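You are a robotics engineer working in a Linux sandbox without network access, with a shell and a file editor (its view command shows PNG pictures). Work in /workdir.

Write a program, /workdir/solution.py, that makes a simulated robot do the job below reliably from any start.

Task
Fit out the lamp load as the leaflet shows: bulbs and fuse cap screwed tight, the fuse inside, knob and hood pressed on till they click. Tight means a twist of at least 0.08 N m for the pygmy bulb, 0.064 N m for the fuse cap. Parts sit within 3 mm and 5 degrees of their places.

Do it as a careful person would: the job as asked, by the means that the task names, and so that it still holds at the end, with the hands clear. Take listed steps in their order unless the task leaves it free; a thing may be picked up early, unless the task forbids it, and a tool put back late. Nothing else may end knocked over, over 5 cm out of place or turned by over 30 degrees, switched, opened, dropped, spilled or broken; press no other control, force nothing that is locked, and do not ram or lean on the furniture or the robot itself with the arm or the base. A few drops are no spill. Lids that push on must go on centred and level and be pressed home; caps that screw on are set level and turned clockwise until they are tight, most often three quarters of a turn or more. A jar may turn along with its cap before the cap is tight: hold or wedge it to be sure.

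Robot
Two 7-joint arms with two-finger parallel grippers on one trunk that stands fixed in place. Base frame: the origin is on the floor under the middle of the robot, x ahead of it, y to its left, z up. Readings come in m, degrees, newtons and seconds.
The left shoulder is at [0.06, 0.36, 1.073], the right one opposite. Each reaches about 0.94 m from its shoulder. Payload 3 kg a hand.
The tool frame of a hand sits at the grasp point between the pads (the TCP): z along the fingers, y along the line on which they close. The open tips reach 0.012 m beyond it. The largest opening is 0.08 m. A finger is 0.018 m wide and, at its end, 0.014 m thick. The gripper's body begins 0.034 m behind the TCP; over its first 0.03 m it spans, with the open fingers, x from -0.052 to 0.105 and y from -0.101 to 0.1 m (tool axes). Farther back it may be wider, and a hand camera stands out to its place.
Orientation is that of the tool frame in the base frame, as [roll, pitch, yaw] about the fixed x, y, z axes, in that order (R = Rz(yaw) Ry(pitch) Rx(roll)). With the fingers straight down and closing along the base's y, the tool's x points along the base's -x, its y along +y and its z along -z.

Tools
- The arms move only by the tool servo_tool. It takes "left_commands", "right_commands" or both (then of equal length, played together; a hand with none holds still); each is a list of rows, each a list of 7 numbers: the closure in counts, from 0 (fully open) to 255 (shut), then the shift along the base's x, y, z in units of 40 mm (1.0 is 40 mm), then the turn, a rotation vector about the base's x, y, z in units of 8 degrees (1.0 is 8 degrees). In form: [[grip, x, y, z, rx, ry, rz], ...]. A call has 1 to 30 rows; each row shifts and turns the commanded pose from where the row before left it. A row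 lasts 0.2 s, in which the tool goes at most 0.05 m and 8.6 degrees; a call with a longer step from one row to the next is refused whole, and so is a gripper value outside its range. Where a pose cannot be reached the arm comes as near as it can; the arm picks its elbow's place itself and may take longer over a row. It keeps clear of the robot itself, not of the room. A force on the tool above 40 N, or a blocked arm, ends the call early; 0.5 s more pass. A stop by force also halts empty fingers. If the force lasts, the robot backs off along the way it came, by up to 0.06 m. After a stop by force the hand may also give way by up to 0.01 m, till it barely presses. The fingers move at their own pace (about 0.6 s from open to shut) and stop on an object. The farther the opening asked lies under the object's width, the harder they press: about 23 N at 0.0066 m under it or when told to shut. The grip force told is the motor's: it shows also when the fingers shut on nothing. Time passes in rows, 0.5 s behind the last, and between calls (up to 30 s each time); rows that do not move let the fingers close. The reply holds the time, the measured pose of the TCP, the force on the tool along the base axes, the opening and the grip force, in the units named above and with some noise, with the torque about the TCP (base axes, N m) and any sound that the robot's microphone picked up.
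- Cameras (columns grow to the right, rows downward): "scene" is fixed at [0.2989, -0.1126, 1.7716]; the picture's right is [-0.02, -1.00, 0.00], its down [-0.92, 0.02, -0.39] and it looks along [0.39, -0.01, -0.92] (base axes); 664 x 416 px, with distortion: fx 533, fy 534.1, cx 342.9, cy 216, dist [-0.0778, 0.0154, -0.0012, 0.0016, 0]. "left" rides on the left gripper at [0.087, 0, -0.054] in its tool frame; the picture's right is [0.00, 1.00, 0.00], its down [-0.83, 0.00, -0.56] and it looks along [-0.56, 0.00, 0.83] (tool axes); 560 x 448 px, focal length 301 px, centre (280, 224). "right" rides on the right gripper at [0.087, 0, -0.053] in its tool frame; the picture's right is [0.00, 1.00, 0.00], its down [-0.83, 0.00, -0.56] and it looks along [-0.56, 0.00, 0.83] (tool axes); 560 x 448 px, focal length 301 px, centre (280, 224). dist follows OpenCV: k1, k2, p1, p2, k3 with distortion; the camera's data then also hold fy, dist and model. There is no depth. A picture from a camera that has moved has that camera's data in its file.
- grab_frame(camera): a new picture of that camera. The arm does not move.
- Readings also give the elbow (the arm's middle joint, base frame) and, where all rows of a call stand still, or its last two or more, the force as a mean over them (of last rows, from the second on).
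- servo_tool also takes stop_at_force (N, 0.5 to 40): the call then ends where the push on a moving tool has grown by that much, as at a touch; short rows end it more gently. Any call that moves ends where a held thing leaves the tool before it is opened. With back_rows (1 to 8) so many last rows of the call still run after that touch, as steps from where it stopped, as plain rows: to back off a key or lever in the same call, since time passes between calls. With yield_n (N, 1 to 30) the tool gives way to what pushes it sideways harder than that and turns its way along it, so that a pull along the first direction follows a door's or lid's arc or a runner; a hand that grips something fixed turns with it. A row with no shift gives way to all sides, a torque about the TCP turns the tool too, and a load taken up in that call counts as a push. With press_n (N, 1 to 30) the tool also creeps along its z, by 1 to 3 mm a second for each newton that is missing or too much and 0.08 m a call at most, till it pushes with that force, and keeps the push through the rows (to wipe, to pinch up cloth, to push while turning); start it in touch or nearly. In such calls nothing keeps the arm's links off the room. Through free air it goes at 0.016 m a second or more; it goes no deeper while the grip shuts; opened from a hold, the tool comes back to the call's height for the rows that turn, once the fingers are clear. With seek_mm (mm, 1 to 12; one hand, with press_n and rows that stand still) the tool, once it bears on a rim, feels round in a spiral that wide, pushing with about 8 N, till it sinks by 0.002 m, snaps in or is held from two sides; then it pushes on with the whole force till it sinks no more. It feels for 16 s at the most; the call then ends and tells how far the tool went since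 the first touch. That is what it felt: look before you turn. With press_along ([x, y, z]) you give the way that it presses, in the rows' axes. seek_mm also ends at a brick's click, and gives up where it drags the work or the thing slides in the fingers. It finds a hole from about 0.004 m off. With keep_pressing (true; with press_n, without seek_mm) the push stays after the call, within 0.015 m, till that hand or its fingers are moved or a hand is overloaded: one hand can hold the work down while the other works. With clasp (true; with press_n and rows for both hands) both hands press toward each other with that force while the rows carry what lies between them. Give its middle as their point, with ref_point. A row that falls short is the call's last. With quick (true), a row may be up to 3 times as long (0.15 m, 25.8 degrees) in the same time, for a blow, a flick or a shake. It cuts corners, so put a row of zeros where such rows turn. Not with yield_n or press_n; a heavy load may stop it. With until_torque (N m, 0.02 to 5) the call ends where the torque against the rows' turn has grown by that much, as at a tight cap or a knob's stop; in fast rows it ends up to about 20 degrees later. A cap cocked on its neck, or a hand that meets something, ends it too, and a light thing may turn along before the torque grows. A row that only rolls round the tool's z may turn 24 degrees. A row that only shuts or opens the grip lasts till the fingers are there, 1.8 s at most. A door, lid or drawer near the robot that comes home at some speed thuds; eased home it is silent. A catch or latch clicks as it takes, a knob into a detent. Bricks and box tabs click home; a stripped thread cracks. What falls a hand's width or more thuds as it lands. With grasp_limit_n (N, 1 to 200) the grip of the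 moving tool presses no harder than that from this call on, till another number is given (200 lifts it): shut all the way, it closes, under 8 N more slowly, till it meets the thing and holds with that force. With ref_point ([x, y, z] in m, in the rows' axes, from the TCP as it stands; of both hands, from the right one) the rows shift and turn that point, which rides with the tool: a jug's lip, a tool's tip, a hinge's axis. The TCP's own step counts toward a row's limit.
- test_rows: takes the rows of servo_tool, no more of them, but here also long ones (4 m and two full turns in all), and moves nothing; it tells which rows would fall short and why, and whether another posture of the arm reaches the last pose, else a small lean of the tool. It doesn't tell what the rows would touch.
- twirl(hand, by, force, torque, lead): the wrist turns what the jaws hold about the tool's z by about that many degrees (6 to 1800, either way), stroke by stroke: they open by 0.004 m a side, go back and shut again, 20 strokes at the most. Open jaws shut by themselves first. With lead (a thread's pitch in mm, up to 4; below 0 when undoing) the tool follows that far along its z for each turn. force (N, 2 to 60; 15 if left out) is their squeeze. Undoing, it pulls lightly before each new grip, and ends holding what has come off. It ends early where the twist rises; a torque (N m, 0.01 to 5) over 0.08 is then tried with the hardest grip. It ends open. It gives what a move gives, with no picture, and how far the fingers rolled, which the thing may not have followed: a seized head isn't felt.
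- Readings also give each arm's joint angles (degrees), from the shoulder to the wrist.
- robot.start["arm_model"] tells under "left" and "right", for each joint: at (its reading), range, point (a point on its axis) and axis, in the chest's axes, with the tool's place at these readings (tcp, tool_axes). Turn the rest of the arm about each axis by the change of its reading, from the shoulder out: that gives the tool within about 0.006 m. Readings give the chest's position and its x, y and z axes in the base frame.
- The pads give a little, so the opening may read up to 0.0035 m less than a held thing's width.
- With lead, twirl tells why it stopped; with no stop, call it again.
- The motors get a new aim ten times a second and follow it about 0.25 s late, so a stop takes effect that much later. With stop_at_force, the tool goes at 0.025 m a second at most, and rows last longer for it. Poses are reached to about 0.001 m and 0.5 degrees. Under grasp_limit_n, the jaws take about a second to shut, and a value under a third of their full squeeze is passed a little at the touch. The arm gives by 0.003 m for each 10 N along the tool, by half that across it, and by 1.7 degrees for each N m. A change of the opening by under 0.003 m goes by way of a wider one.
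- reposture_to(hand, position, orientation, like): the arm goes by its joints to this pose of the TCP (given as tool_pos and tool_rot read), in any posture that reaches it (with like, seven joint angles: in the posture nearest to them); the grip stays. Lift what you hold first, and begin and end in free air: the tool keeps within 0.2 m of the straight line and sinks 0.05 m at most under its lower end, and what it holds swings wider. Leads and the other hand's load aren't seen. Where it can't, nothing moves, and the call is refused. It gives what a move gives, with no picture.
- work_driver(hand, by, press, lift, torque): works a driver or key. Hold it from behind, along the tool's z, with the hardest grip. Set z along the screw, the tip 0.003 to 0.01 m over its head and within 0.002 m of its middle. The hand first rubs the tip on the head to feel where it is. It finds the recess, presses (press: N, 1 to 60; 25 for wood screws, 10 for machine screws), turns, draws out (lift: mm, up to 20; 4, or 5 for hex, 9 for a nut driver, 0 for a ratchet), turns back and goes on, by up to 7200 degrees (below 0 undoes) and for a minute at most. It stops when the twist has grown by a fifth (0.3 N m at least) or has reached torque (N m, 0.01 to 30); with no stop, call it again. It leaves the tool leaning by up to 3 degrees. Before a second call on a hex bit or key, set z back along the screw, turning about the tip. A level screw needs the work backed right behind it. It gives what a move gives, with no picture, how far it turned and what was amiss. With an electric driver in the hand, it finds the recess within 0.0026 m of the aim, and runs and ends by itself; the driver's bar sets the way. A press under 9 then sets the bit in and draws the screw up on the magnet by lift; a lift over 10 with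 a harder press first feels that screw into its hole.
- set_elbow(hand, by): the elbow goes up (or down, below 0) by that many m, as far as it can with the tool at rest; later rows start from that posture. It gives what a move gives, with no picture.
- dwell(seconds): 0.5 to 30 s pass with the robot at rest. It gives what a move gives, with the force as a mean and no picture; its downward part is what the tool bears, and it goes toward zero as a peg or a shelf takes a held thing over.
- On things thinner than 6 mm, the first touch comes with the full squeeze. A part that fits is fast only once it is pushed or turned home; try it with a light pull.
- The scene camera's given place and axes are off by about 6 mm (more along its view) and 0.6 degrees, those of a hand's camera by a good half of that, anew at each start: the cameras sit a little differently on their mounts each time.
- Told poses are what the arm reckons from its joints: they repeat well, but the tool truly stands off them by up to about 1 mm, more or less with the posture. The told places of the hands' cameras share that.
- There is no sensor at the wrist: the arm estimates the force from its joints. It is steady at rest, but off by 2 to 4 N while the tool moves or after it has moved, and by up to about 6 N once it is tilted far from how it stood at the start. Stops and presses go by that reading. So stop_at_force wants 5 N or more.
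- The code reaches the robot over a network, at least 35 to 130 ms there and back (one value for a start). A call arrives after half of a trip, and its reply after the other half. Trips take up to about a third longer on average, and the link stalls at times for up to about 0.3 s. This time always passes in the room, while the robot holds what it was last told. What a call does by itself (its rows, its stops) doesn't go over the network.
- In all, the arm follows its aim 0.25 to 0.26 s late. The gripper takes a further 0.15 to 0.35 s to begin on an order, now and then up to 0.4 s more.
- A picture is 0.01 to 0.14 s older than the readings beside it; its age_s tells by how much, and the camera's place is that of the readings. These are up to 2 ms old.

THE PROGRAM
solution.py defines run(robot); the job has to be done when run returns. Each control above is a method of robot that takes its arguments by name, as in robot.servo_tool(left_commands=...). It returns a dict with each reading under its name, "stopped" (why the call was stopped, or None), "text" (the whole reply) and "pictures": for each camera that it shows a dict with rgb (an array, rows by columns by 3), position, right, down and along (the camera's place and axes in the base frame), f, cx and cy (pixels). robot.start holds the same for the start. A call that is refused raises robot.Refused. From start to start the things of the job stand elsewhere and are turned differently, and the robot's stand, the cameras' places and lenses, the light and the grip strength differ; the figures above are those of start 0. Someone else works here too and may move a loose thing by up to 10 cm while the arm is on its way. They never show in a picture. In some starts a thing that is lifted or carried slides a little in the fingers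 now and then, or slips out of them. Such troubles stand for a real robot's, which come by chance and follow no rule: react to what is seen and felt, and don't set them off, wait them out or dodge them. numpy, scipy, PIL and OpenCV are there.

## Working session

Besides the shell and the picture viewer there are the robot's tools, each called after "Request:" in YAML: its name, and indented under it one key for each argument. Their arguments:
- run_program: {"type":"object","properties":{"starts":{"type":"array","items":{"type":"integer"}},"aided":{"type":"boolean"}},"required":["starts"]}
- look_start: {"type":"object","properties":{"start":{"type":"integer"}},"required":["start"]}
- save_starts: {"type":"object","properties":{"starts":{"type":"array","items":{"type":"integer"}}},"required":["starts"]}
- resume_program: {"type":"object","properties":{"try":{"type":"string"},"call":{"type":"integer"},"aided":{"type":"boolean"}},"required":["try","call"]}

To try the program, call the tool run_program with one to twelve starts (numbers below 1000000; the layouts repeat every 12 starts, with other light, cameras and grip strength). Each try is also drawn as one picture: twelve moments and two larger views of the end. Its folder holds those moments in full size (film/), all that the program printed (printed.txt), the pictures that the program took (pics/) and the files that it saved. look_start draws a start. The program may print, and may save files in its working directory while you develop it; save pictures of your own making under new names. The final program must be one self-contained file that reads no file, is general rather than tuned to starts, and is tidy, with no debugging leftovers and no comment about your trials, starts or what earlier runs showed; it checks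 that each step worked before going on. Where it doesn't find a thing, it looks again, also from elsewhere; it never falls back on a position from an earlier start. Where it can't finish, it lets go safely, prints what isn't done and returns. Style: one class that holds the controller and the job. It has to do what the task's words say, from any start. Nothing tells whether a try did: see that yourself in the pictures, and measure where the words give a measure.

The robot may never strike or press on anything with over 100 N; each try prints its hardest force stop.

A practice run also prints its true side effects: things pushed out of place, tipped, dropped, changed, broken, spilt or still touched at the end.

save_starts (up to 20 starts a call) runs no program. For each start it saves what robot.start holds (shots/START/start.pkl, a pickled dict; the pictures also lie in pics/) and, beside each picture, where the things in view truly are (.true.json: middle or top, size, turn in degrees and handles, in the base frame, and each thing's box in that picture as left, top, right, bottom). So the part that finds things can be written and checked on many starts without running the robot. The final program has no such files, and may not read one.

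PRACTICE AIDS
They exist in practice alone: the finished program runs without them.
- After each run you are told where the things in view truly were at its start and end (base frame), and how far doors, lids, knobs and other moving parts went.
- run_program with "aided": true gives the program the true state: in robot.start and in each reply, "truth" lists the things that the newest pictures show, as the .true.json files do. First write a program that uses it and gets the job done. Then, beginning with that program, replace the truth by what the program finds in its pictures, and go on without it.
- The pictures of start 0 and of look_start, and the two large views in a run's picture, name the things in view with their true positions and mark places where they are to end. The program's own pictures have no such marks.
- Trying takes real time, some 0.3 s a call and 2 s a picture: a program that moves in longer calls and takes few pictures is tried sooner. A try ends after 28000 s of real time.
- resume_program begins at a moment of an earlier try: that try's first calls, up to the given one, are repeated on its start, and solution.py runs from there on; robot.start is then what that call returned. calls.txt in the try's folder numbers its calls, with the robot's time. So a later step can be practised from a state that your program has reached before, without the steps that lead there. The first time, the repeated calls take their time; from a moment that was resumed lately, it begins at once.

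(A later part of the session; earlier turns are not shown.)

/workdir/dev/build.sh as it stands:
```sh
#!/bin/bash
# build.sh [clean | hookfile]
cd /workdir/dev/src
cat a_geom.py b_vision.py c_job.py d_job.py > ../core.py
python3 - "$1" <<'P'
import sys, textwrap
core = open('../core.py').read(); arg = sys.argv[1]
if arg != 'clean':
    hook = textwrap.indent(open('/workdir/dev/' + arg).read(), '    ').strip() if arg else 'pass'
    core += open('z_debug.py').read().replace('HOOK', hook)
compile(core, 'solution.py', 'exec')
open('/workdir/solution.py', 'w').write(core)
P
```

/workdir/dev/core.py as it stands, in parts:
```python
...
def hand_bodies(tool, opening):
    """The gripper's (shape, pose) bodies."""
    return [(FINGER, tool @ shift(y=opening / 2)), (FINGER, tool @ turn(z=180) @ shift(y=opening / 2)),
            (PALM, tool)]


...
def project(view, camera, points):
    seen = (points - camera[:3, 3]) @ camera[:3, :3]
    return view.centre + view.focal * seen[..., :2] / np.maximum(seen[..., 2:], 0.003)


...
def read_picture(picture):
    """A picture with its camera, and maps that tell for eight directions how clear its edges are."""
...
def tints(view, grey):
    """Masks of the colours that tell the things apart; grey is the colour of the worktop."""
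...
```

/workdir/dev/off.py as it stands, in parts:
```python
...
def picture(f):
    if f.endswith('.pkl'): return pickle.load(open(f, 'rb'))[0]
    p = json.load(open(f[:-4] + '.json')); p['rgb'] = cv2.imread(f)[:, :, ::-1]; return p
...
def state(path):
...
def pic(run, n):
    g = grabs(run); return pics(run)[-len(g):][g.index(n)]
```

```bash
cd /workdir/dev; cat src/d_job.py
```

```text
    def track_in_hand(self, part, view):
        """Follow a held part between the pads; False if it isn't seen.

        One view tells little of its depth, so a slide straight down is preferred to any other.
        """
        pose, others = self.pose_of(part), self.screens(part)
        spots = pose[:3, 3] + grid((0, 0), (0, 0), (-0.014, 0.004), step=0.4 * MM)
        guess = scan(part.model, [frame(rotation=pose[:3, :3])], spots, [view], others, self.arm.mount)[0]
        best = max((fit(part.model, start, leeway(start, (0.3, 0.3, 2), (0.5, 0.5, 0.5)), [view], others,
                        self.arm.mount, (3, 2, 2)) for start in (pose, guess)), key=lambda result: result.support)
        if best.support < 0.75:
            stances = [frame(rotation=view.tool[:3, :3]) @ turn(y=pitch) @ part.local for pitch in range(-24, 25, 4)]
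            spots = apply(view.tool, grid((-0.012, 0.012), (0, 0), (-0.012, 0.012), step=0.7 * MM))
            for guess in scan(part.model, stances, spots, [view], others, self.arm.mount)[:4]:
                freedom = leeway(guess, (3, 0.5, 3), (1, 6, 1), view.tool)
                slid = fit(part.model, guess, freedom, [view], others, self.arm.mount, (3, 2, 2))
                best = slid if slid.support > best.support + 0.15 else best
        if best.support > 0.35:
            self.put(part, best.pose, self.hand)
        return best.support > 0.35

    def track_on_rim(self, part):
        """Correct a held part's pose while its foot stands on the rim of its seat, which tells its depth."""
        view = self.look()
        if self.track_in_hand(part, view) and self.track(self.case, [view]):
            pose, ray = self.pose_of(part), self.pose_of(part)[:3, 3] - (view.camera @ self.arm.mount)[:3, 3]
            pose = frame(ray * (self.seat_of(part, part.mouth)[2, 3] - pose[2, 3]) / ray[2]) @ pose
            freedom = leeway(pose, (2, 2, 0.1), (8, 8, 8))
            best = fit(part.model, pose, freedom, [view], self.screens(part), self.arm.mount, (6, 4, 3, 2, 2))
            if best.support > 0.6:
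                self.put(part, best.pose, self.hand)

    def height_in_seat(self, part, view, expected):
        """How high a part's foot stands in its seat, or None if the part isn't seen there."""
        self.track(self.case, [view])
        others = self.screens(part)
        spots = self.seat_of(part, expected)[:3, 3] + grid((0, 0), (0, 0), (-6 * MM, 6 * MM), step=0.5 * MM)
        stance = frame(rotation=self.seat_of(part, 0)[:3, :3])
        pose = scan(part.model, [stance], spots, [view], others, self.arm.mount)[0]
        best = fit(part.model, pose, leeway(pose, (0.3, 0.3, 3), (1, 1, 0.5)), [view], others, self.arm.mount, (3, 2, 2))
        if best.support < 0.4:
            return None
        height = apply(inv(self.case.local), best.pose[:3, 3])[2]
        self.put(part, self.seat_of(part, height), self.case)
        return height

    # ------------------------------------------------------------ planning

    def awkwardness(self, tool):
        """How badly a pose suits the arm; infinite where the arm can't take it."""
        fingers = tool[:3, 2]
        wrist = tool[:3, 3] - 0.207 * fingers - self.arm.shoulder
        along = wrist @ fingers
        stretch = np.hypot(along, norm(wrist - along * fingers) - 0.088)
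        swing = wrist_heading(tool) - np.arctan2(wrist[1], wrist[0]) / DEG
        outward = fingers[:2] @ wrist[:2] / norm(wrist[:2])
        least, most = SWINGS[self.arm.side]
        if stretch > REACH or not least < swing < most or -fingers[2] < max(0.15, 0.8 * outward):
            return np.inf
        return (abs(swing) / 150 + 30 * max(stretch - 0.69, 0) + 2 * max(fingers[2] + 0.65, 0)
                + sum(is_near(tool, mishap, 0.015, 15) for mishap in self.mishaps))

    def crowding(self, tool, part, spare, points):
        """How cramped the hand is round a part and on the way down to it; infinite where it would touch."""
        room = ROOMY
        for lift, spare in ((0, spare), (0, 0), (0.012, spare), (0.025, spare)):
            room = gap(hand_bodies(shift(z=lift) @ tool, part.width + spare), points, self.floor, room)
            if room < 1.2 * MM:
                return np.inf
        return ROOMY / room - 1

    def best_turn(self, part, pose, grasp, spare, points):
        """The best way round for a grasp on a part at some pose: (cost, spin about the part's axis)."""
        spins = (0, 180) if part is self.hood or 20 < tilt(pose) < 160 else range(0, 360, 10)
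        middle = apply(pose, [part.model.middle])
        best = (np.inf, 0)
        for cost, spin in sorted((self.awkwardness(pose @ turn(z=spin) @ grasp), spin) for spin in spins):
            if cost >= best[0]:
                break
            tool = pose @ turn(z=spin) @ grasp
            cost += self.crowding(tool, part, spare, points)
            cost += any(hidden(apply(tool, self.arm.eye[:3, 3]), middle, *body)[0]
                        for body in self.screens(part) if body[0] is not CASE and body[0] is not RACK)
            best = min(best, (cost, spin), key=BY_COST)
        return best

    def best_stroke(self, part, grasp, points):
        """The widest free swing for screwing with a grasp: (cost, first spin, degrees)."""
        spins = np.arange(160, -50, -4)
        tools = [self.seat_of(part, part.home) @ turn(z=spin) @ grasp for spin in spins]
        costs = np.array([self.awkwardness(tool) for tool in tools])
        for k in np.flatnonzero(np.isfinite(costs)):
            costs[k] += self.crowding(tools[k], part, 7 * MM, points)
        return min((30 / count + 0.15 * costs[k:k + count + 1].max(), spins[k], 4 * count)
                   for count in range(5, 25) for k in range(len(spins) - count))

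    def best_at_seat(self, part, grasp, points):
        """The best way round to set a part in: (cost, spin, degrees that it can then be screwed)."""
        if part.pitch and tilt(grasp) > 135:
            stroke = self.best_stroke(part, grasp, points)
            if stroke[0] < np.inf:
                return stroke
        cost, spin = self.best_turn(part, self.seat_of(part, part.rest), grasp, 10 * MM, points)
        return cost + 3 * bool(part.pitch), spin, 0

    def free_places(self, part, stance, points):
        """Poses on the worktop in which a part has room round it, the roomiest first."""
        stance = stance @ frame(-part.model.middle)
        stance = shift(z=-apply(stance, part.model.corners)[:, 2].min()) @ stance
        poses = [frame(self.origin + spot) @ stance for spot in grid(*SPARE_AREA, (0, 0), step=0.018)]
        rooms = [gap([(part.model, pose)], points, -np.inf, 0.05) - 0.03 * norm(pose[:3, 3] - self.origin) for pose in poses]
        return [poses[k] for k in np.argsort(rooms)[::-1] if rooms[k] > 0]

    def best_rest(self, part, grasp, points):
        """The best way to put a part down on the worktop, for a new grip: (cost, the part's pose)."""
        lying = [turn(z=yaw) @ turn(y=90) for yaw in (160, 190, 120, 230, 80, 270)]
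        stances = [np.eye(4), *([turn(z=90)] if part is self.hood else lying)]
        for rank, stance in enumerate(stances):
            for pose in self.free_places(part, stance, points)[:4]:
                cost, spin = self.best_turn(part, pose, grasp, 14 * MM, points)
                if cost < np.inf:
                    return 3 * rank + cost, pose @ turn(z=spin)
        return np.inf, None

    def grasps(self, part):
        """The grasps for a part that stands, in its own frame, with their costs."""
        if part is self.hood:
            return [(abs(lean - 30) / 40 + aside / 0.04, shift(x=-aside, z=part.holds[0]) @ hand_down(0, lean))
                    for lean in range(10, 51, 5) for aside in (0.015, 0.025, 0.035, 0.045, 0.055, 0.065)]
        return [(abs(lean - 18) / 40 + rank / 3, shift(z=hold) @ hand_down(0, lean))
                for lean in range(10, 41, 5) for rank, hold in enumerate(part.holds)]

    def side_grasps(self, part):
        """Grasps across a round part, with the fingertips drawn back from the surface that it may lie on."""
        found = []
        for lean in (*range(-140, -39, 5), *range(40, 141, 5)) if part is not self.hood else ():
            overlap = (0.4 * part.width - 0.9 * MM - 9 * MM * abs(np.cos(lean * DEG))) / abs(np.sin(lean * DEG))
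            grasp = shift(z=0.73 * part.model.size[2]) @ hand_down(0, lean) @ shift(z=overlap - 12 * MM)
            if overlap > -0.5 * MM and gap([(PALM, grasp)], part.model.skin, -1, ROOMY) == ROOMY:
                found.append((3, grasp))
        return found

    def plan_pick(self, part):
        """The grasp, spin and opening that suit where a part is and its seat, or else a place to rest; or None."""
        points, pose = self.obstacles(part), self.pose_of(part)
        goals = (self.best_at_seat, self.best_rest) if self.arm.side == 'left' else (self.best_rest,)
        for best_at_goal, spare in product(goals, (14 * MM, 5 * MM)):
            best = (np.inf, None, None)
            for cost, grasp in sorted(self.grasps(part) + self.side_grasps(part), key=BY_COST):
                if cost >= best[0]:
                    break
                here, spin = self.best_turn(part, pose, grasp, spare, points)
                if cost + here < best[0]:
                    best = min(best, (cost + here + best_at_goal(part, grasp, points)[0], grasp, spin), key=BY_COST)
            if best[0] < np.inf:
                return best[1], best[2], part.width + spare
        return None

    # ------------------------------------------------------------ handling

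    def holds(self, part):
        return abs(self.reading('grip_width') - part.width) < 3.5 * MM and self.reading('grasp_force') > 3

    def pick(self, part, grasp, spin, opening):
        """Grip a loose part, looking at it on the way down; leaves it in the hand if that worked."""
        def tool(lift=0.0):
            return shift(z=lift) @ self.pose_of(part) @ turn(z=spin) @ grasp

        if not self.travel(tool(0.045), opening):
            return self.mishaps.append(tool())
        views = [self.look()]
        if self.track(part, views):
            self.play(self.rows_to(tool(0.032), 0.007))
            if self.lower(tool(), 0.005, 8) < 2 * MM:
                self.play([self.row()])
                views.append(self.look())
                if self.track(part, views[1:]) and self.track(part, views):
                    self.settle(tool())
                    self.set_fingers(0, grasp_limit_n=part.squeeze)
                    if self.holds(part):
                        held = inv(self.hand.local) @ self.pose_of(part) @ turn(z=spin)
                        part.parent, part.local = self.hand, shift(y=-held[1, 3]) @ held
                        return
                    self.set_fingers(opening)
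            self.rise()
        self.mishaps.append(tool())
        self.forget(part)

    def put_down(self, part):
        """Lay the held part on a free place of the worktop and let go."""
        points = self.obstacles(part)
        pose = self.best_rest(part, inv(part.local), points)[1]
        if pose is None:
            pose = next(iter(self.free_places(part, frame(rotation=self.pose_of(part)[:3, :3]), points)), self.pose_of(part))
        tool = pose @ inv(part.local)
        if self.travel(shift(z=0.012) @ tool):
            self.lower(shift(z=-0.5 * MM) @ tool, 2 * MM, 7)
            self.set_fingers(part.width + 14 * MM)
            self.forget(part)
            self.rise()
        elif not self.holds(part):
            self.forget(part)

    def fetch(self, part):
        """Have the right hand bring a part that the left one can't grip to a free place."""
        self.park()
        self.use('right')
        plan = self.plan_pick(part)
        if plan is None:
            raise RuntimeError(f'the {part.name} cannot be gripped where it is')
        self.arm.mount = self.fit_mount(self.look_round(VIEWPOINTS[:1]), 0.5, 0.1).mount
        self.pick(part, *plan)
        self.withdraw()
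        self.use('left')

    def take(self, part):
        plan = self.plan_pick(part)
        if plan:
            self.pick(part, *plan)
        else:
            self.fetch(part)

    def line_up(self, part, spin):
        """Bring the held part just over its seat by sight; False if it slid far, or something isn't seen."""
        grasp = inv(part.local)
        for height in (part.clear + 4 * MM, *[part.mouth + 2.5 * MM] * 3):
            view = self.look()
            if not (self.holds(part) and self.track_in_hand(part, view) and is_near(grasp, inv(part.local), 4 * MM, 5)):
                return False
            # The held hood fills the picture, and the case shows only faintly through it.
            if not self.track(self.case, [view]) and part is not self.hood:
                self.survey(part)
                return False
            miss = step_between(self.seat_of(part, height), self.pose_of(part))
            if norm(miss[:2]) < 0.4 * MM and abs(miss[2]) < 2 * MM and height < part.mouth + 3 * MM:
                break
            self.settle(self.seat_of(part, height) @ turn(z=spin) @ inv(part.local))
        return True

    def set_in(self, part):
        """Carry the held part to its seat and lower it in; it stays in the hand if that didn't work."""
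        if not self.holds(part):
            return self.forget(part)
        cost, spin, degrees = self.best_at_seat(part, inv(part.local), self.obstacles(part))
        if cost == np.inf:
            return self.put_down(part)

        def tool(height):
            return self.seat_of(part, height) @ turn(z=spin) @ inv(part.local)

        if not (self.travel(tool(part.clear + 12 * MM)) and self.line_up(part, spin)):
            return
        depth = part.rest if part.pitch or part is self.fuse else part.mouth - 5 * MM
        short = self.lower(tool(depth), 1.5 * MM, 7)
        if short > 2.5 * MM or not self.holds(part):
            if part is self.fuse and depth + short > part.mouth - 3 * MM:
                self.track_on_rim(part)
            return self.rise(0.02)
        if degrees:
            self.swing(part, degrees, part.pitch * degrees / 360)
        elif part is self.knob or part is self.hood:
            self.press(tool(part.home))
        self.put(part, self.seat_of(part, apply(inv(self.case.local), self.pose_of(part)[:3, 3])[2]), self.case)
        self.set_fingers(part.width + 7 * MM)

    def swing(self, part, degrees, sink, **options):
        """Turn the hand clockwise about a part's seat while it sinks; False if it was stopped."""
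        axis = frame(self.seat_of(part, 0)[:3, 3])
        end = shift(z=-sink) @ axis @ turn(z=-degrees) @ inv(axis) @ self.aim
        return self.play(self.rows_to(end, 0.01), **options)

    def screw(self, part):
        """Screw a part in, stroke by stroke, till it is down and the pads slip on it."""
        points = self.obstacles(part)
        plans = [(cost + self.best_stroke(part, grasp, points)[0], k) for k, (cost, grasp) in enumerate(self.grasps(part))]
        grasp = self.grasps(part)[min(plans)[1]][1]
        cost, spin, degrees = self.best_stroke(part, grasp, points)
        if cost == np.inf:
            raise RuntimeError(f'there is no room to turn the {part.name}')
        height, opening = part.local[2, 3], part.width + 7 * MM
        sink = part.pitch * degrees / 360

        def tool(by=0):
            return self.seat_of(part, height) @ turn(z=spin - by) @ grasp

        change = step_between(self.aim, tool(degrees))
        if norm(change[:3]) > 2 * MM or norm(change[3:5]) > 4 * DEG or abs(change[5]) > 9 * DEG:
            self.rise(0.03)
            self.travel(shift(z=0.03) @ tool(), opening)
            self.lower(tool(), 0.005, 8)

        def stroke(by, sink=0.0, **options):
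            self.opening = opening
            rows = [self.row()] + self.rows_to(tool(), 0.01)
            self.opening = 0
            self.play(rows + [self.row()], grasp_limit_n=squeeze)
            return self.swing(part, by, sink, **options)

        squeeze = part.squeeze
        while height is not None and height > part.home + 0.8 * MM:
            before = height
            for _ in range(min(int(np.ceil((height - part.home) / sink)), 300 // degrees)):
                stroke(degrees, sink)
                height = max(height - sink, part.home)
            expected, height = height, self.height_in_seat(part, self.look(), height)
            if height is not None and height > part.home + 1.5 * MM and height > (before + expected) / 2:
                height = None
        while height is not None and squeeze < 24 and not part.done:
            for _ in range(int(np.ceil(max(height - part.home + 0.4 * MM, 0) / sink))):
                stroke(degrees)
            part.done = not stroke(min(degrees, 40), until_torque=part.twist)
            # A stop by torque swings the hand back a little, so the last stroke slips on unstopped.
            stroke(min(degrees, 60))
            height, squeeze = self.height_in_seat(part, self.look(), part.home), squeeze + 2
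            part.done &= height is not None and height < part.home + 0.8 * MM
        self.set_fingers(opening)
        self.rise()
        if not part.done:
            raise RuntimeError(f'the {part.name} does not screw tight')

    def press(self, goal):
        """Push down toward the goal and past it, till there is a click or the push is firm."""
        self.clicked = False
        self.play(self.rows_to(shift(z=2 * MM) @ goal, 1.5 * MM), stop_at_force=20)
        for _ in range(12):
            if self.clicked or self.push() > 24:
                break
            self.move(shift(z=-1.5 * MM) @ self.aim, 1.5 * MM)
        self.move(shift(z=max(self.push(), 0) * 0.2 * MM) @ self.aim)

    def check_seated(self, part):
        self.rise()
        height = self.height_in_seat(part, self.look(), part.home)
        part.done = height is not None and height < part.home + 1.5 * MM
        if not part.done:
            self.forget(part)

    def assemble(self, part):
        """Take one part through to its place, going back a step whenever one fails."""
        self.mishaps = []
        for _ in range(24):
            if part.done:
                return
            if part.parent is self.hand:
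                self.set_in(part)
            elif part.parent is self.case and part.pitch:
                self.screw(part)
            elif part.parent is self.case:
                self.check_seated(part)
            else:
                self.survey(part)
                if part.parent is not self.case:
                    self.take(part)
        raise RuntimeError(f'the {part.name} could not be fitted')

    def withdraw(self):
        """Put down what is still held and take the hand away."""
        for _ in range(3):
            for part in self.load():
                self.put_down(part)
        self.park()

    def begin(self):
        self.use('right')
        self.park()
        self.use('left')
        self.locate(self.find_case())

    def run(self):
        try:
            try:
                self.begin()
                for part in self.parts:
                    self.assemble(part)
            finally:
                self.withdraw()
        except (RuntimeError, self.robot.Refused) as trouble:
            print(f'Stopped: {trouble}. Not done:', ', '.join(part.name for part in self.parts if not part.done))


def run(robot):
    LampLoadFitter(robot).run()
```

```bash
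cd /workdir/dev; cat src/z_debug.py; for f in h_noscrew.py h_lay.py h_far.py h_drop.py ev.py lg.sh off.py ed.py; do echo "--- $f"; cat $f; done; ls ../runs | tail -20
```

```text
# ================================================================ DEBUG (dev only)
import time as _time, pickle as _pickle, copy as _copy, json as _json
_LOG = open('log.txt', 'w'); _TR = open('truth.jsonl', 'w')
def _f(T): return '(%.1f %.1f %.1f) h%.1f t%.1f' % (*(T[:3, 3] * 1e3), heading(T), tilt(T))
def _log(*a): print(*a, file=_LOG, flush=True)
_NAMES = {'bulb': 'pygmy bulb', 'fuse': 'slim fuse', 'fuse cap': 'fuse cap', 'knob': 'cream knob', 'hood': 'amber hood', 'case': 'lamp load case', 'rack': 'bulb rack', 'leaflet': 'leaflet'}
class _Robot:
    def __init__(s, r): s.r = r; s.start = r.start; s.Refused = r.Refused; s.n = 0; s.truth = []; s.t = 0; s.job = None
    def __getattr__(s, name):
        def call(**kw):
            o = getattr(s.r, name)(**kw); s.n += 1
            if 'truth' in o and name == 'grab_frame': s.truth = o['truth']; print(_json.dumps([s.n, s.truth]), file=_TR, flush=True)
            sd = s.job.arm.side
            if 'left_tool_pos' in o:
                s.t = o['t']
                extra = [l[:150] for l in o['text'].split('\n') if not l.startswith(('left', 'right', 'chest', 't:', 'stops so'))]
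                _log('   #%d %.0fs %s%d' % (s.n, o['t'], name[:5] + 'R' * (sd == 'right'), len(kw.get(sd + '_commands', []))), {k: v for k, v in kw.items() if 'commands' not in k} or '',
                     '(%.1f %.1f %.1f)' % tuple(np.array(o[sd + '_tool_pos']) * 1e3), '%.0f/%.0f' % (o[sd + '_tool_rot'][1], o[sd + '_tool_rot'][2] % 360 - 180), 'F', *o[sd + '_contact_force'], 'Mz', o[sd + '_moment'][2], 'E(%.0f %.0f %.0f)' % tuple(np.array(o[sd + '_elbow']) * 1e3), 'w%.1f' % (o[sd + '_grip_width'] * 1e3), o[sd + '_grasp_force'], ('off %.1f %.1f %.1f|%.1f %.1f %.1f' % tuple(step_between(s.job.aim, frame(o[sd + '_tool_pos'], Rotation.from_euler('xyz', o[sd + '_tool_rot'], degrees=True).as_matrix())) / np.repeat([MM, DEG], 3))) if name == 'servo_tool' else '', extra or '')
            else: _log('   #%d %s' % (s.n, name))
            return o
        return call
_fits = []
_fit = fit
def fit(*a, **k):
    r = _fit(*a, **k); _fits.append(r); return r
class _Debug(LampLoadFitter):
    resumed = False
    def begin(s):
        if not s.resumed: LampLoadFitter.begin(s)
    def truth(s, thing):
        c = [t for t in s.robot.truth if t['name'] == _NAMES[thing.name]]
        if not c: return ''
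        if not s.is_located(thing): return 'TRUE ' + str([(t['centre'], t['tilt']) for t in c])
        m = apply(s.pose_of(thing), thing.model.middle)
        t = min(c, key=lambda t: norm(np.array(t['centre']) - m))
        return 'err(%.1f %.1f %.1f) true yaw %s tilt %s' % (*((m - t['centre']) * 1e3), t['yaw'], t['tilt']) + (' rel(%.1f %.1f %.1f)' % tuple((t['centre'] - s.hand.local[:3, 3]) * 1e3) if thing.parent is s.hand else '')
    def save(s, tag):
        d = {k: v for k, v in s.__dict__.items() if k != 'robot'}
        d['reply'] = {k: v for k, v in d['reply'].items() if k != 'pictures'}
        ms = {id(v): k for k, v in globals().items() if k in ('CASE', 'RACK', 'BULB', 'FUSE', 'CAP', 'KNOB', 'HOOD', 'LEAFLET')}
        class P(_pickle.Pickler):
            def persistent_id(self, o): return ms.get(id(o))
        P(open('state_%03d.pkl' % s.robot.n, 'wb')).dump(d)
    def restore(s, path):
        class U(_pickle.Unpickler):
            def persistent_load(self, k): return globals()[k]
        s.__dict__.update(U(open('/workdir/runs/' + path, 'rb')).load()); s.robot.n = int(path[-7:-4])
        s.resumed = True
def _wrap(name, step):
    orig = getattr(LampLoadFitter, name, None)
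    if orig is None: return
    def f(s, *a, **k):
        thing = a[0] if a and hasattr(a[0], 'name') else None
        if step:
            _log('>> %s %s #%d %.0fs wall %.0f' % (name, thing.name if thing else '', s.robot.n, s.robot.t, _time.time() - _T0)); s.save(name)
        del _fits[:]; t0 = _time.time()
        r = orig(s, *a, **k)
        if not step:
            _log(' %s %s ->' % (name, thing.name if thing else ''), round(r * 1e3, 2) if isinstance(r, float) else (r if isinstance(r, (bool, np.bool_)) or r is None else ''), ' '.join('%.2f/%d' % (x.support, x.seen) for x in _fits[:7]),
                 *([_f(s.pose_of(thing)) if s.is_located(thing) else 'LOST', ('inhand ' + _f(thing.local) if thing.parent is s.hand else ''), s.truth(thing)] if thing else []), 'cpu %.1f' % (_time.time() - t0) if _time.time() - t0 > 0.6 else '')
        return r
    setattr(_Debug, name, f)
for _n in ('find_case', 'survey', 'pick', 'set_in', 'screw', 'press', 'check_seated', 'withdraw', 'fetch', 'put_down', 'unscrew'): _wrap(_n, True)
for _n in ('track', 'search', 'track_in_hand', 'height_in_seat', 'plan_pick', 'track_on_rim'): _wrap(_n, False)
_T0 = _time.time()
def run(robot):
    job = _Debug.__new__(_Debug); job.robot = _Robot(robot); job.robot.job = job
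    if robot.start['t'] == 0: job.__init__(job.robot)
    HOOK
    job.run()
    _log('END %.0fs wall %.0f' % (job.robot.t, _time.time() - _T0), [p.done for p in job.parts])
    print('t %.0f wall %.0f calls %d' % (job.robot.t, _time.time() - _T0, job.robot.n))
--- h_noscrew.py
def _skip(s, part): s.set_fingers(part.width + 7 * MM); s.rise(); part.done = True
_Debug.screw = _skip
--- h_lay.py
def _skip(s, part): s.set_fingers(part.width + 7 * MM); s.rise(); part.done = True
_Debug.screw = _skip
_rng = np.random.default_rng(int(robot.start['left_tool_pos'][0] * 1e4))
_set_in = _Debug.set_in; _laid = []
def _lay(s, part):
    if part is s.hood or part is s.bulbs[1] or any(p is part for p in _laid): return _set_in(s, part)
    _laid.append(part); points = s.obstacles(part); grasp = inv(part.local)
    for k in range(200):
        yaw = _rng.uniform(-180, 60); lean = -65 if part is not s.knob else -68
        places = s.free_places(part, turn(z=yaw) @ turn(y=-lean), points)
        tool = places[int(_rng.integers(0, 4))] @ grasp
        if s.awkwardness(tool) < np.inf and s.crowding(tool, part, 14 * MM, points) < np.inf: break
        places = s.free_places(part, turn(z=yaw) @ turn(y=40), points)
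        tool = places[int(_rng.integers(0, 4))] @ grasp
        if k > 60 and s.awkwardness(tool) < np.inf and s.crowding(tool, part, 14 * MM, points) < np.inf: break
    else: return _set_in(s, part)
    _log('DROP', part.name, k)
    s.travel(shift(z=0.012) @ tool); s.lower(tool, 2 * MM, 7); s.set_fingers(part.width + 14 * MM); s.forget(part); s.rise()
_Debug.set_in = _lay
_asm = _Debug.assemble
def _try(s, part):
    try: _asm(s, part)
    except RuntimeError as e:
        _log('FAILED', e); print('FAILED', e); s.withdraw(); s.use('left'); part.done = True
_Debug.assemble = _try
--- h_far.py
job.begin(); job.resumed = True
for p in job.parts[:-1]: p.done = True
job.park(); job.use('right'); P0 = job.hood.local.copy()
for x, y in product((0.90, 0.89, 0.88), (-0.105, -0.095, -0.088)):
    job.hood.local = P = shift(x=x - P0[0, 3], y=y - P0[1, 3]) @ P0; plan = job.plan_pick(job.hood)
    if plan: break
job.hood.local = P0; g, spin, op = plan
T = P0 @ turn(z=spin) @ g
job.travel(shift(z=0.03) @ T, op); job.lower(T, 0.005, 8); job.set_fingers(0); job.put(job.hood, P0, job.hand)
job.move(shift(z=0.005) @ T); job.move(shift(z=0.005) @ P @ turn(z=spin) @ g); job.move(P @ turn(z=spin) @ g); job.set_fingers(op); job.put(job.hood, P); job.rise(); job.park()
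job.put(job.hood, P0); job.use('left')
--- h_drop.py
def _skip(s, part): s.set_fingers(part.width + 7 * MM); s.rise(); part.done = True
_Debug.screw = _skip
_rng = np.random.default_rng(int(robot.start['left_tool_pos'][0] * 1e4) + 1)
_travel = _Debug.travel; _dropped = []
def _drop(s, goal, opening=None):
    part = (s.load() or [None])[0]
    if part is None or any(p is part for p in _dropped): return _travel(s, goal, opening)
    _dropped.append(part)
    if _rng.random() > 0.5: return _travel(s, goal, opening)
    def play(rows, **o):
        del s.play
        k = int(_rng.integers(2, len(rows) - 2)); _log('DROP', part.name, k, len(rows))
        rows = [r if i < k else [round(255 * (1 - (part.width + 3 * MM) / OPEN))] + r[1:] for i, r in enumerate(rows)]
        s.aim = s.measured(); s.opening = part.width + 3 * MM
        s.reply = s.robot.servo_tool(left_commands=(rows[:k + 3] + [s.row()])[:30]); s.opening = 0
        s.reply = s.robot.servo_tool(left_commands=[s.row()]); s.aim = s.hand.local = s.measured()
        return False
    s.play = play
    return _travel(s, goal, opening)
_Debug.travel = _drop
_asm = _Debug.assemble
def _try(s, part):
    try: _asm(s, part)
    except RuntimeError as e:
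        _log('FAILED', e); print('FAILED', e); part.done = True
        if s.load(): s.set_fingers(OPEN); s.forget(part)
_Debug.assemble = _try
--- ev.py
# events of runs: anything off the normal path
import sys, re, glob
for run in sorted(sum((glob.glob('/workdir/runs/' + a + '*') for a in sys.argv[1:]), []), key=lambda r: (r[:17], int(r.split('start')[1]))):
    L = open(run + '/log.txt').read().split('\n'); out = []; began = False; step = ''; counts = {}
    for l in L:
        if l.startswith('>>'):
            step = ' '.join(l.split('#')[0].split()[1:]); began |= step.startswith('survey'); counts[step] = counts.get(step, 0) + 1
        if not began: continue
        n = re.match(r'\s+#(\d+)', l)
        if n: call = n.group(1)
        if '-> False' in l and 'LOST' not in l: out.append('#%s %s: %s' % (call, step, ' '.join(l.split('(')[0].split()[:-2]) + ' ' + ''.join(re.findall(r'err\(.*?\)', l))))
        elif l.startswith(' search'): out.append('#%s %s' % (call, l.split('->')[0].strip() + ' ' + (''.join(re.findall(r'err\(.*?\)|tilt \d+|LOST', l)))))
        elif 'left the tool' in l or re.search('heard: (?!snap)', l) or ('stopped in' in l and 'stop_at_force' not in l and 'until_torque' not in l): out.append('#%s %s: %s %s' % (call, step, re.search(r'\(.*?\)', l).group(0), l.split('[')[-1][:70]))
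        elif l.startswith(('FAILED', 'DROP')): out.append(l)
    extra = {k: v for k, v in counts.items() if v > (3 if 'bulb' in k else 2 if k == 'press' else 1) or k.startswith('put_down')}
    print(run.split('/')[-1], L[-2][:20], 'NOT ALL DONE' if 'False' in L[-2] or 'END' not in L[-2] else '', extra or '', 'snaps', sum('heard: snap' in l for l in L))
    for o in out: print('    ', o[:170])
--- lg.sh
#!/bin/bash
# brief log of a run
grep "^>>\|False\|None\|heard\|search\|END\|LOST\|stop" /workdir/runs/$1/log.txt | grep -v "stop_at_force': [0-9]*} [^\[]*$" | sed 's/stopped in row/stop/; s/(left hand): the //' | cut -c1-${2:-170}
--- off.py
"""offline helpers"""
import sys, json, glob, pickle, time
sys.path.insert(0, '/workdir/dev')
import numpy as np, cv2
def picture(f):
    if f.endswith('.pkl'): return pickle.load(open(f, 'rb'))[0]
    p = json.load(open(f[:-4] + '.json')); p['rgb'] = cv2.imread(f)[:, :, ::-1]; return p
def survey_files(i): return sorted(glob.glob(f'/workdir/runs/010_start{i}/pics/*_left.png'))[1:]
def truth(i): return json.load(open(f'/workdir/runs/010_start{i}/truth.json'))
exec(open('/workdir/dev/src/a_geom.py').read() + open('/workdir/dev/src/b_vision.py').read())
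_s = pickle.load(open('/workdir/shots/0/start.pkl', 'rb'))
CAM = inv(frame(_s['left_tool_pos'], Rotation.from_euler('xyz', _s['left_tool_rot'], degrees=True).as_matrix())) @ read_picture(_s['pictures']['left']).camera
def load(f, opening=0.08):
    v = read_picture(picture(f)); v.tool = v.camera @ inv(CAM); v.fingers = v.hand = hand_bodies(v.tool, opening)[:2]; return v
def draw(view, mount, items, sc=2, others=(), rot=True, hand=True):
    im = cv2.resize(np.clip(view.image[:, :, ::-1] * 1.3, 0, 255).astype(np.uint8), None, fx=sc, fy=sc, interpolation=cv2.INTER_CUBIC)
    cam = view.camera @ mount
    for model, pose in items:
        pts, n = trace(view, cam, model, pose, [o for o in list(others) + (view.hand if hand else []) if o[1] is not pose], 3)
        for u, v in (project(view, cam, apply(pose, pts)) + 0.5) * sc - 0.5:
            cv2.circle(im, (int(u * 16), int(v * 16)), 12, (0, 255, 0), -1, cv2.LINE_AA, 4)
    return im[::-1, ::-1] if rot else im
def fmt(T): return '(%.1f %.1f %.1f) yaw %.2f tilt %.2f' % (*(T[:3, 3] * 1e3), heading(T), tilt(T))
def fm(m): s = step_between(np.eye(4), m); return str((s[:3] * 1e3).round(2)) + str((s[3:] / DEG).round(2))
def state(path):
    import core
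    class U(pickle.Unpickler):
        def persistent_load(self, k): return getattr(core, k)
    j = core.LampLoadFitter.__new__(core.LampLoadFitter); j.__dict__.update(U(open('/workdir/runs/' + path, 'rb')).load())
    if 'arm' not in j.__dict__:
        j.arm = core.Record(side='left', eye=j.eye, mount=j.mount, shoulder=j.shoulder)
        j.arms = dict(left=j.arm, right=core.Record(side='right', eye=j.eye, mount=j.mount, shoulder=j.shoulder * (1, -1, 1)))
    return j
def pics(run): return sorted(glob.glob(f'/workdir/runs/{run}/pics/*_left.png'))
def grabs(run): return [int(l.split()[0][1:]) for l in open(f'/workdir/runs/{run}/log.txt') if l.strip().endswith('grab_frame')]
def pic(run, n):
    g = grabs(run); return pics(run)[-len(g):][g.index(n)]
--- ed.py
def sub(path, old, new):
    s = open(path).read(); assert s.count(old) == 1, (path, old[:50], s.count(old)); open(path, 'w').write(s.replace(old, new))
def between(path, start, end, new):
    s = open(path).read(); i = s.index(start); j = s.index(end, i) if end else len(s); open(path, 'w').write(s[:i] + new + s[j:])
A, B, C, D, Z = ('/workdir/dev/src/' + n for n in ('a_geom.py', 'b_vision.py', 'c_job.py', 'd_job.py', 'z_debug.py'))
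025_start32
026_start33
026_start34
026_start35
026_start36
026_start37
026_start38
026_start39
026_start40
026_start41
026_start42
026_start43
026_start44
027_start31
027_start35
028_start35
029_start33
029_start34
029_start36
029_start38
```

```bash
cd /workdir/dev; python3 ev.py 029 | cut -c1-150 | head -90
```

```text
029_start33 END 1011s wall 1112   {'survey bulb': 5, 'pick bulb': 5, 'survey fuse': 2, 'withdraw': 3, 'survey fuse cap': 2, 'pick fuse cap': 2, 'surve
     DROP bulb 7
     #35 search bulb err(0.5 -0.3 0.5)tilt 78
     DROP bulb 4
     #98 search bulb err(0.6 -1.5 -0.7)tilt 78
     DROP fuse 76
     #146 search fuse err(88.8 -25.3 32.6)tilt 90
     FAILED the fuse cannot be gripped where it is
     DROP fuse cap 1
     #173 search fuse cap err(0.7 -0.7 -0.4)tilt 89
     DROP knob 2
     #220 search knob err(1.3 -0.1 0.5)tilt 86
     #242 search knob err(1.7 -0.6 0.6)tilt 86
     #264 search knob err(1.2 -0.5 0.7)tilt 86
     #288 search knob err(1.0 -0.1 0.5)tilt 86
     #311 search knob err(0.9 -0.9 0.7)tilt 86
     #335 search knob err(1.8 -0.7 0.7)tilt 86
     #357 search knob err(0.8 -0.8 0.5)tilt 86
     #379 search knob err(1.4 -0.5 0.6)tilt 86
     #401 search knob err(1.2 -1.0 0.2)tilt 86
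     #423 search knob err(1.5 -0.9 0.5)tilt 86
     #446 search knob err(1.4 -1.1 0.4)tilt 86
     FAILED the knob could not be fitted
029_start34 END 655s wall 744 [T  {'survey bulb': 7, 'pick bulb': 7, 'set_in bulb': 6, 'put_down bulb': 2, 'survey fuse': 2, 'withdraw': 3, 'survey fu
     DROP bulb 10
     #35 search bulb err(-0.6 -0.9 -1.4)tilt 78
     DROP bulb 1
     #111 search bulb err(-1.1 -0.2 0.6)tilt 78
     #137 search bulb err(0.8 -0.0 -0.5)tilt 78
     #162 search bulb err(0.1 -0.2 -0.9)tilt 78
     DROP fuse 65
     #207 search fuse err(81.2 96.4 31.7)tilt 90
     FAILED the fuse cannot be gripped where it is
     DROP fuse cap 1
     #234 search fuse cap err(0.6 -0.5 -1.6)tilt 89
     FAILED the fuse cap cannot be gripped where it is
     #240 pick knob: track knob -> False err(-1.8 -55.6 -0.7)
     #250 search knob err(-0.2 -0.4 -0.9)tilt 0
     DROP knob 2
     #272 search knob err(-0.1 0.2 -0.5)tilt 86
029_start36 END 1059s wall 1154   {'survey bulb': 5, 'pick bulb': 5, 'survey fuse': 2, 'withdraw': 3, 'survey fuse cap': 2, 'pick fuse cap': 2, 'surve
     DROP bulb 9
     #35 search bulb err(-0.5 -0.7 0.3)tilt 78
     DROP bulb 1
     #103 search bulb err(-0.4 -0.7 0.5)tilt 78
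     DROP fuse 62
     #149 search fuse LOST
     #160 search fuse err(85.2 -59.0 32.1)tilt 90
     FAILED the fuse cannot be gripped where it is
     DROP fuse cap 1
     #187 search fuse cap err(0.1 -0.3 0.1)tilt 90
     DROP knob 2
     #237 search knob err(-0.1 -0.6 0.5)tilt 86
     #259 search knob err(0.9 -0.7 0.5)tilt 86
     #283 search knob err(0.6 -0.5 0.6)tilt 86
     #306 search knob err(1.1 -0.5 0.2)tilt 86
     #328 search knob err(0.3 -0.2 0.5)tilt 86
     #350 search knob err(1.1 -0.3 0.6)tilt 86
     #372 search knob err(0.8 -0.1 0.6)tilt 86
     #394 search knob err(1.2 -0.0 0.4)tilt 86
     #417 search knob err(1.0 -0.2 0.3)tilt 86
     #439 search knob err(0.5 -0.3 0.6)tilt 86
     #461 search knob err(0.2 -0.4 0.1)tilt 86
     FAILED the knob could not be fitted
029_start38 END 866s wall 889 [T  {'survey bulb': 5, 'pick bulb': 5, 'survey fuse': 2, 'withdraw': 3, 'survey fuse cap': 23, 'pick fuse cap': 23, 'sur
     DROP bulb 0
     #35 search bulb err(0.3 -0.4 -0.7)tilt 78
     DROP bulb 7
     #110 search bulb err(0.3 0.0 -0.2)tilt 90
     DROP fuse 61
     #160 search fuse err(62.8 -34.2 32.4)tilt 90
     FAILED the fuse cannot be gripped where it is
     DROP fuse cap 0
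     #188 search fuse cap err(0.7 0.3 -1.7)tilt 89
     #190 pick fuse cap: track fuse cap -> False err(-19.3 -73.7 -1.7)
     #200 search fuse cap err(0.4 -0.0 -1.2)tilt 89
     FAILED the fuse cap could not be fitted
     DROP knob 2
     #331 search knob err(0.4 0.7 -1.0)tilt 86
```

```bash
cd /workdir/dev; grep -n "DROP fuse 76" -A45 ../runs/029_start33/log.txt | cut -c1-220; ls ../runs/029_start33 | head -60; cat t13.py
```

```text
251:DROP fuse 76
252-   #133 281s servo29  (660.0 99.6 778.2) -30/-178 F 2.4 2.0 1.6 Mz -0.25 E(346 372 1230) w5.9 12.4 off -0.4 0.0 -0.0|-0.1 0.2 0.2 
253-   #134 283s servo7 {'stop_at_force': 7} (660.0 99.9 765.7) -30/-178 F 2.8 1.3 0.9 Mz -0.14 E(350 370 1222) w5.9 12.0 off -0.4 0.3 -0.5|-0.1 0.2 0.2 
254-   #135 284s servo1  (660.0 99.6 766.6) -30/-178 F 1.7 1.0 0.9 Mz -0.17 E(350 370 1223) w19.8 0.0 off -0.4 0.0 0.4|-0.1 0.2 0.2 
255-   #136 286s servo5  (660.0 99.6 811.1) -30/-178 F 0.0 1.3 1.3 Mz -0.11 E(334 377 1250) w19.8 0.0 off -0.4 0.0 -0.1|-0.1 0.2 0.2 
256->> survey fuse #136 286s wall 372
257-   #137 292s servo29  (627.3 50.1 1066.8) -5/0 F 1.3 0.4 0.6 Mz -0.05 E(255 325 1332) w79.8 0.0 off -0.1 0.5 0.3|0.1 -0.1 0.2 
258-   #138 grab_frame
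259- track case -> True 0.93/312 0.93/312 (795.5 59.5 739.7) h-0.3 t0.0  err(0.5 -0.5 1.5) true yaw -90.0 tilt 0 
260- track rack -> True 0.98/197 0.98/197 (769.9 244.6 739.8) h-1.5 t0.0  err(-0.1 -0.4 -0.2) true yaw -92.0 tilt 0 
261- track hood -> True 0.88/105 0.88/105 (781.6 -98.9 739.6) h172.4 t0.0  err(0.6 0.2 -0.4) true yaw -8.0 tilt 0 
262- track fuse -> False  LOST  TRUE [([0.664, 0.1, 0.743], 90)] 
263-   #139 296s servo15  (717.9 79.3 954.3) 0/35 F 2.6 2.0 0.5 Mz -0.08 E(315 312 1271) w79.8 0.1 off 0.0 0.1 0.5|0.1 -0.1 0.1 
264-   #140 grab_frame
265-   #141 299s servo15  (725.0 84.8 875.8) 22/-20 F 2.0 1.3 1.3 Mz -0.09 E(325 345 1263) w79.8 0.0 off -0.5 0.0 0.4|-0.1 0.0 0.1 
266-   #142 grab_frame
267-   #143 303s servo15  (794.2 119.2 895.9) 10/-90 F 1.6 1.7 0.5 Mz -0.13 E(372 368 1169) w79.8 0.0 off -0.7 0.6 0.1|0.0 -0.2 0.1 
268-   #144 grab_frame
269-   #145 307s servo15  (705.1 40.9 986.9) 0/-50 F 1.9 1.0 0.2 Mz -0.01 E(328 331 1258) w79.8 0.1 off -0.2 0.0 -0.0|-0.2 -0.3 0.0 
270-   #146 grab_frame
271- track case -> True 0.94/2303 0.94/2303 (795.5 59.5 740.2) h-0.3 t0.1  err(0.5 -0.6 2.0) true yaw -90.0 tilt 0 
272- track rack -> True 0.88/581 0.88/581 (770.1 244.7 739.6) h-1.5 t0.1  err(0.1 -0.4 -0.4) true yaw -92.0 tilt 0 
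273- track hood -> True 0.85/498 0.85/498 (781.6 -99.2 739.7) h172.4 t0.1  err(0.7 -0.2 -0.3) true yaw -8.0 tilt 0 
274- track fuse -> False  LOST  TRUE [([0.664, 0.1, 0.743], 90)] 
275- track fuse cap -> True 0.92/435 0.92/435 (709.3 157.2 740.0) h1.1 t0.0  err(0.3 -0.8 0.4) true yaw -88.0 tilt 0 
276- track knob -> True 0.91/318 0.91/318 (685.7 51.6 740.3) h-0.6 t0.0  err(0.7 -0.4 0.1) true yaw -103.0 tilt 0 
277- search fuse -> None 0.29/28 0.15/27 0.28/25 0.29/35 0.31/84 0.48/110 0.52/108 (752.5 59.0 776.0) h88.9 t91.4  err(88.8 -25.3 32.6) true yaw 94.0 tilt 90 cpu 20.8
278- plan_pick fuse -> None  (752.5 59.0 776.0) h88.9 t91.4  err(88.8 -25.3 32.6) true yaw 94.0 tilt 90 
279->> fetch fuse #146 307s wall 413
280-   #147 326s servo17  (439.6 360.1 1083.2) -0/0 F 0.5 0.8 1.7 Mz -0.03 E(-16 231 1363) w79.8 0.0 off -0.3 0.0 0.1|0.1 0.1 0.1 
281- plan_pick fuse -> None  (752.5 59.0 776.0) h88.9 t91.4  err(88.8 -25.3 32.6) true yaw 94.0 tilt 90 
282-FAILED the fuse cannot be gripped where it is
283->> withdraw  #147 326s wall 424
284-   #148 328s servoR7  (439.6 -359.6 1082.5) 0/0 F 1.6 0.3 -2.3 Mz -0.29 E(-29 -382 1387) w80.0 0.1 off -0.3 0.3 -0.6|0.0 0.0 0.1 
285->> survey fuse cap #148 328s wall 426
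286-   #149 332s servo16  (627.8 49.4 1066.1) -5/0 F 0.7 -1.0 1.1 Mz -0.11 E(278 355 1317) w79.8 0.1 off 0.4 -0.2 -0.4|0.0 0.0 0.1 
287-   #150 grab_frame
288- track case -> True 0.91/312 0.91/312 (795.4 59.3 739.7) h-0.4 t0.0  err(0.4 -0.7 1.5) true yaw -90.0 tilt 0 
289- track rack -> True 0.98/198 0.98/198 (769.5 244.3 739.8) h-1.5 t0.0  err(-0.5 -0.7 -0.2) true yaw -92.0 tilt 0 
290- track hood -> True 0.88/106 0.88/106 (781.3 -99.0 739.6) h172.3 t0.0  err(0.4 0.0 -0.4) true yaw -8.0 tilt 0 
291- track fuse cap -> True 0.90/47 0.90/47 (709.0 157.2 739.8) h1.0 t0.0  err(0.0 -0.8 0.1) true yaw -88.0 tilt 0 
292- track knob -> True 0.88/36 0.88/36 (685.3 51.8 740.1) h-0.6 t0.0  err(0.3 -0.2 -0.2) true yaw -103.0 tilt 0 
293- plan_pick fuse cap ->   (709.0 157.2 739.8) h1.0 t0.0  err(0.0 -0.8 0.1) true yaw -88.0 tilt 0 cpu 1.2
294->> pick fuse cap #150 332s wall 430
295-   #151 337s servo16  (709.0 157.4 808.5) 20/-19 F 2.6 2.7 1.3 Mz -0.21 E(341 409 1232) w37.7 0.0 off -0.0 0.2 -0.3|-0.1 -0.3 -0.3 
296-   #152 grab_frame
calls.txt
film
film.png
log.txt
pics
printed.txt
solution.py
state_001.pkl
state_011.pkl
state_013.pkl
state_025.pkl
state_035.pkl
state_043.pkl
state_054.pkl
state_056.pkl
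state_065.pkl
state_074.pkl
state_076.pkl
state_088.pkl
state_098.pkl
state_106.pkl
state_121.pkl
state_123.pkl
state_136.pkl
state_146.pkl
state_147.pkl
state_148.pkl
state_150.pkl
state_163.pkl
state_173.pkl
state_181.pkl
state_195.pkl
state_197.pkl
state_210.pkl
state_220.pkl
state_228.pkl
state_232.pkl
state_242.pkl
state_250.pkl
state_254.pkl
state_264.pkl
state_274.pkl
state_278.pkl
state_288.pkl
state_296.pkl
state_301.pkl
state_311.pkl
state_321.pkl
state_325.pkl
state_335.pkl
state_343.pkl
state_347.pkl
state_357.pkl
state_365.pkl
state_369.pkl
state_379.pkl
state_387.pkl
state_391.pkl
state_401.pkl
state_409.pkl
import sys
from t6 import *
for i in map(int, sys.argv[1:]):
    j = LampLoadFitter(Fake(i)); views = j.find_case()
    trail = []; refine = j.refine; places = j.likely_places; search = j.search
    def pl(*a):
        for x in places(*a): trail.append([x.trust, 0, 0]); yield x
    def rf(*a):
        r = refine(*a)
        if trail and r.support > trail[-1][1]: trail[-1][1:] = r.support, r.seen
        return r
    def se(t, v):
        del trail[:]; t0 = time.time(); search(t, v); print(i, t.name, '%.1fs' % (time.time() - t0), ' '.join('%.2f+%.2f/%d' % tuple(x) for x in trail), fmt(j.pose_of(t)) if j.is_located(t) else None)
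    j.likely_places, j.refine, j.search = pl, rf, se
    j.locate(views)
    print([(x['name'], x['centre'], x['yaw']) for x in truth(i) if x['name'] in ('leaflet', 'slim fuse')])
```

```bash
cd /workdir/dev; cat > t15.py <<'E'
import sys; sys.path.insert(0,'/workdir/dev')
import off, cv2, numpy as np, time
import core
from core import *
def views_of(run, ns, j):
    out=[]
    for n in ns:
        v = core.read_picture(off.picture(off.pic(run,n))); v.tool = v.camera @ inv(j.arm.eye); v.fingers = hand_bodies(v.tool, 0.08)[:2]; out.append(v)
    return out
if __name__ == '__main__':
    run='029_start33'; j=off.state(run+'/state_146.pkl'); V=views_of(run,[138,140,142,144,146],j)
    ims=[]
    for v in V:
        im=np.clip(v.image[:,:,::-1]*1.2,0,255).astype(np.uint8).copy()
        m=tints(v,j.grey)['pale']; im2=im.copy(); im2[m]=(0,255,0)
        for p,c in (((0.664,0.1,0.743),(0,0,255)),((0.7525,0.075,0.776),(255,0,255))):
            u=project(v,v.camera@j.arm.mount,np.array([p]))[0]; cv2.circle(im,(int(u[0]),int(u[1])),22,c,1)
        ims.append(np.vstack([im[::-1,::-1],im2[::-1,::-1]]))
    cv2.imwrite('/tmp/a.png',cv2.resize(np.hstack(ims),None,fx=0.7,fy=0.7,interpolation=cv2.INTER_AREA))
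E
./build.sh; python3 t15.py
```

```text
(no output)
```

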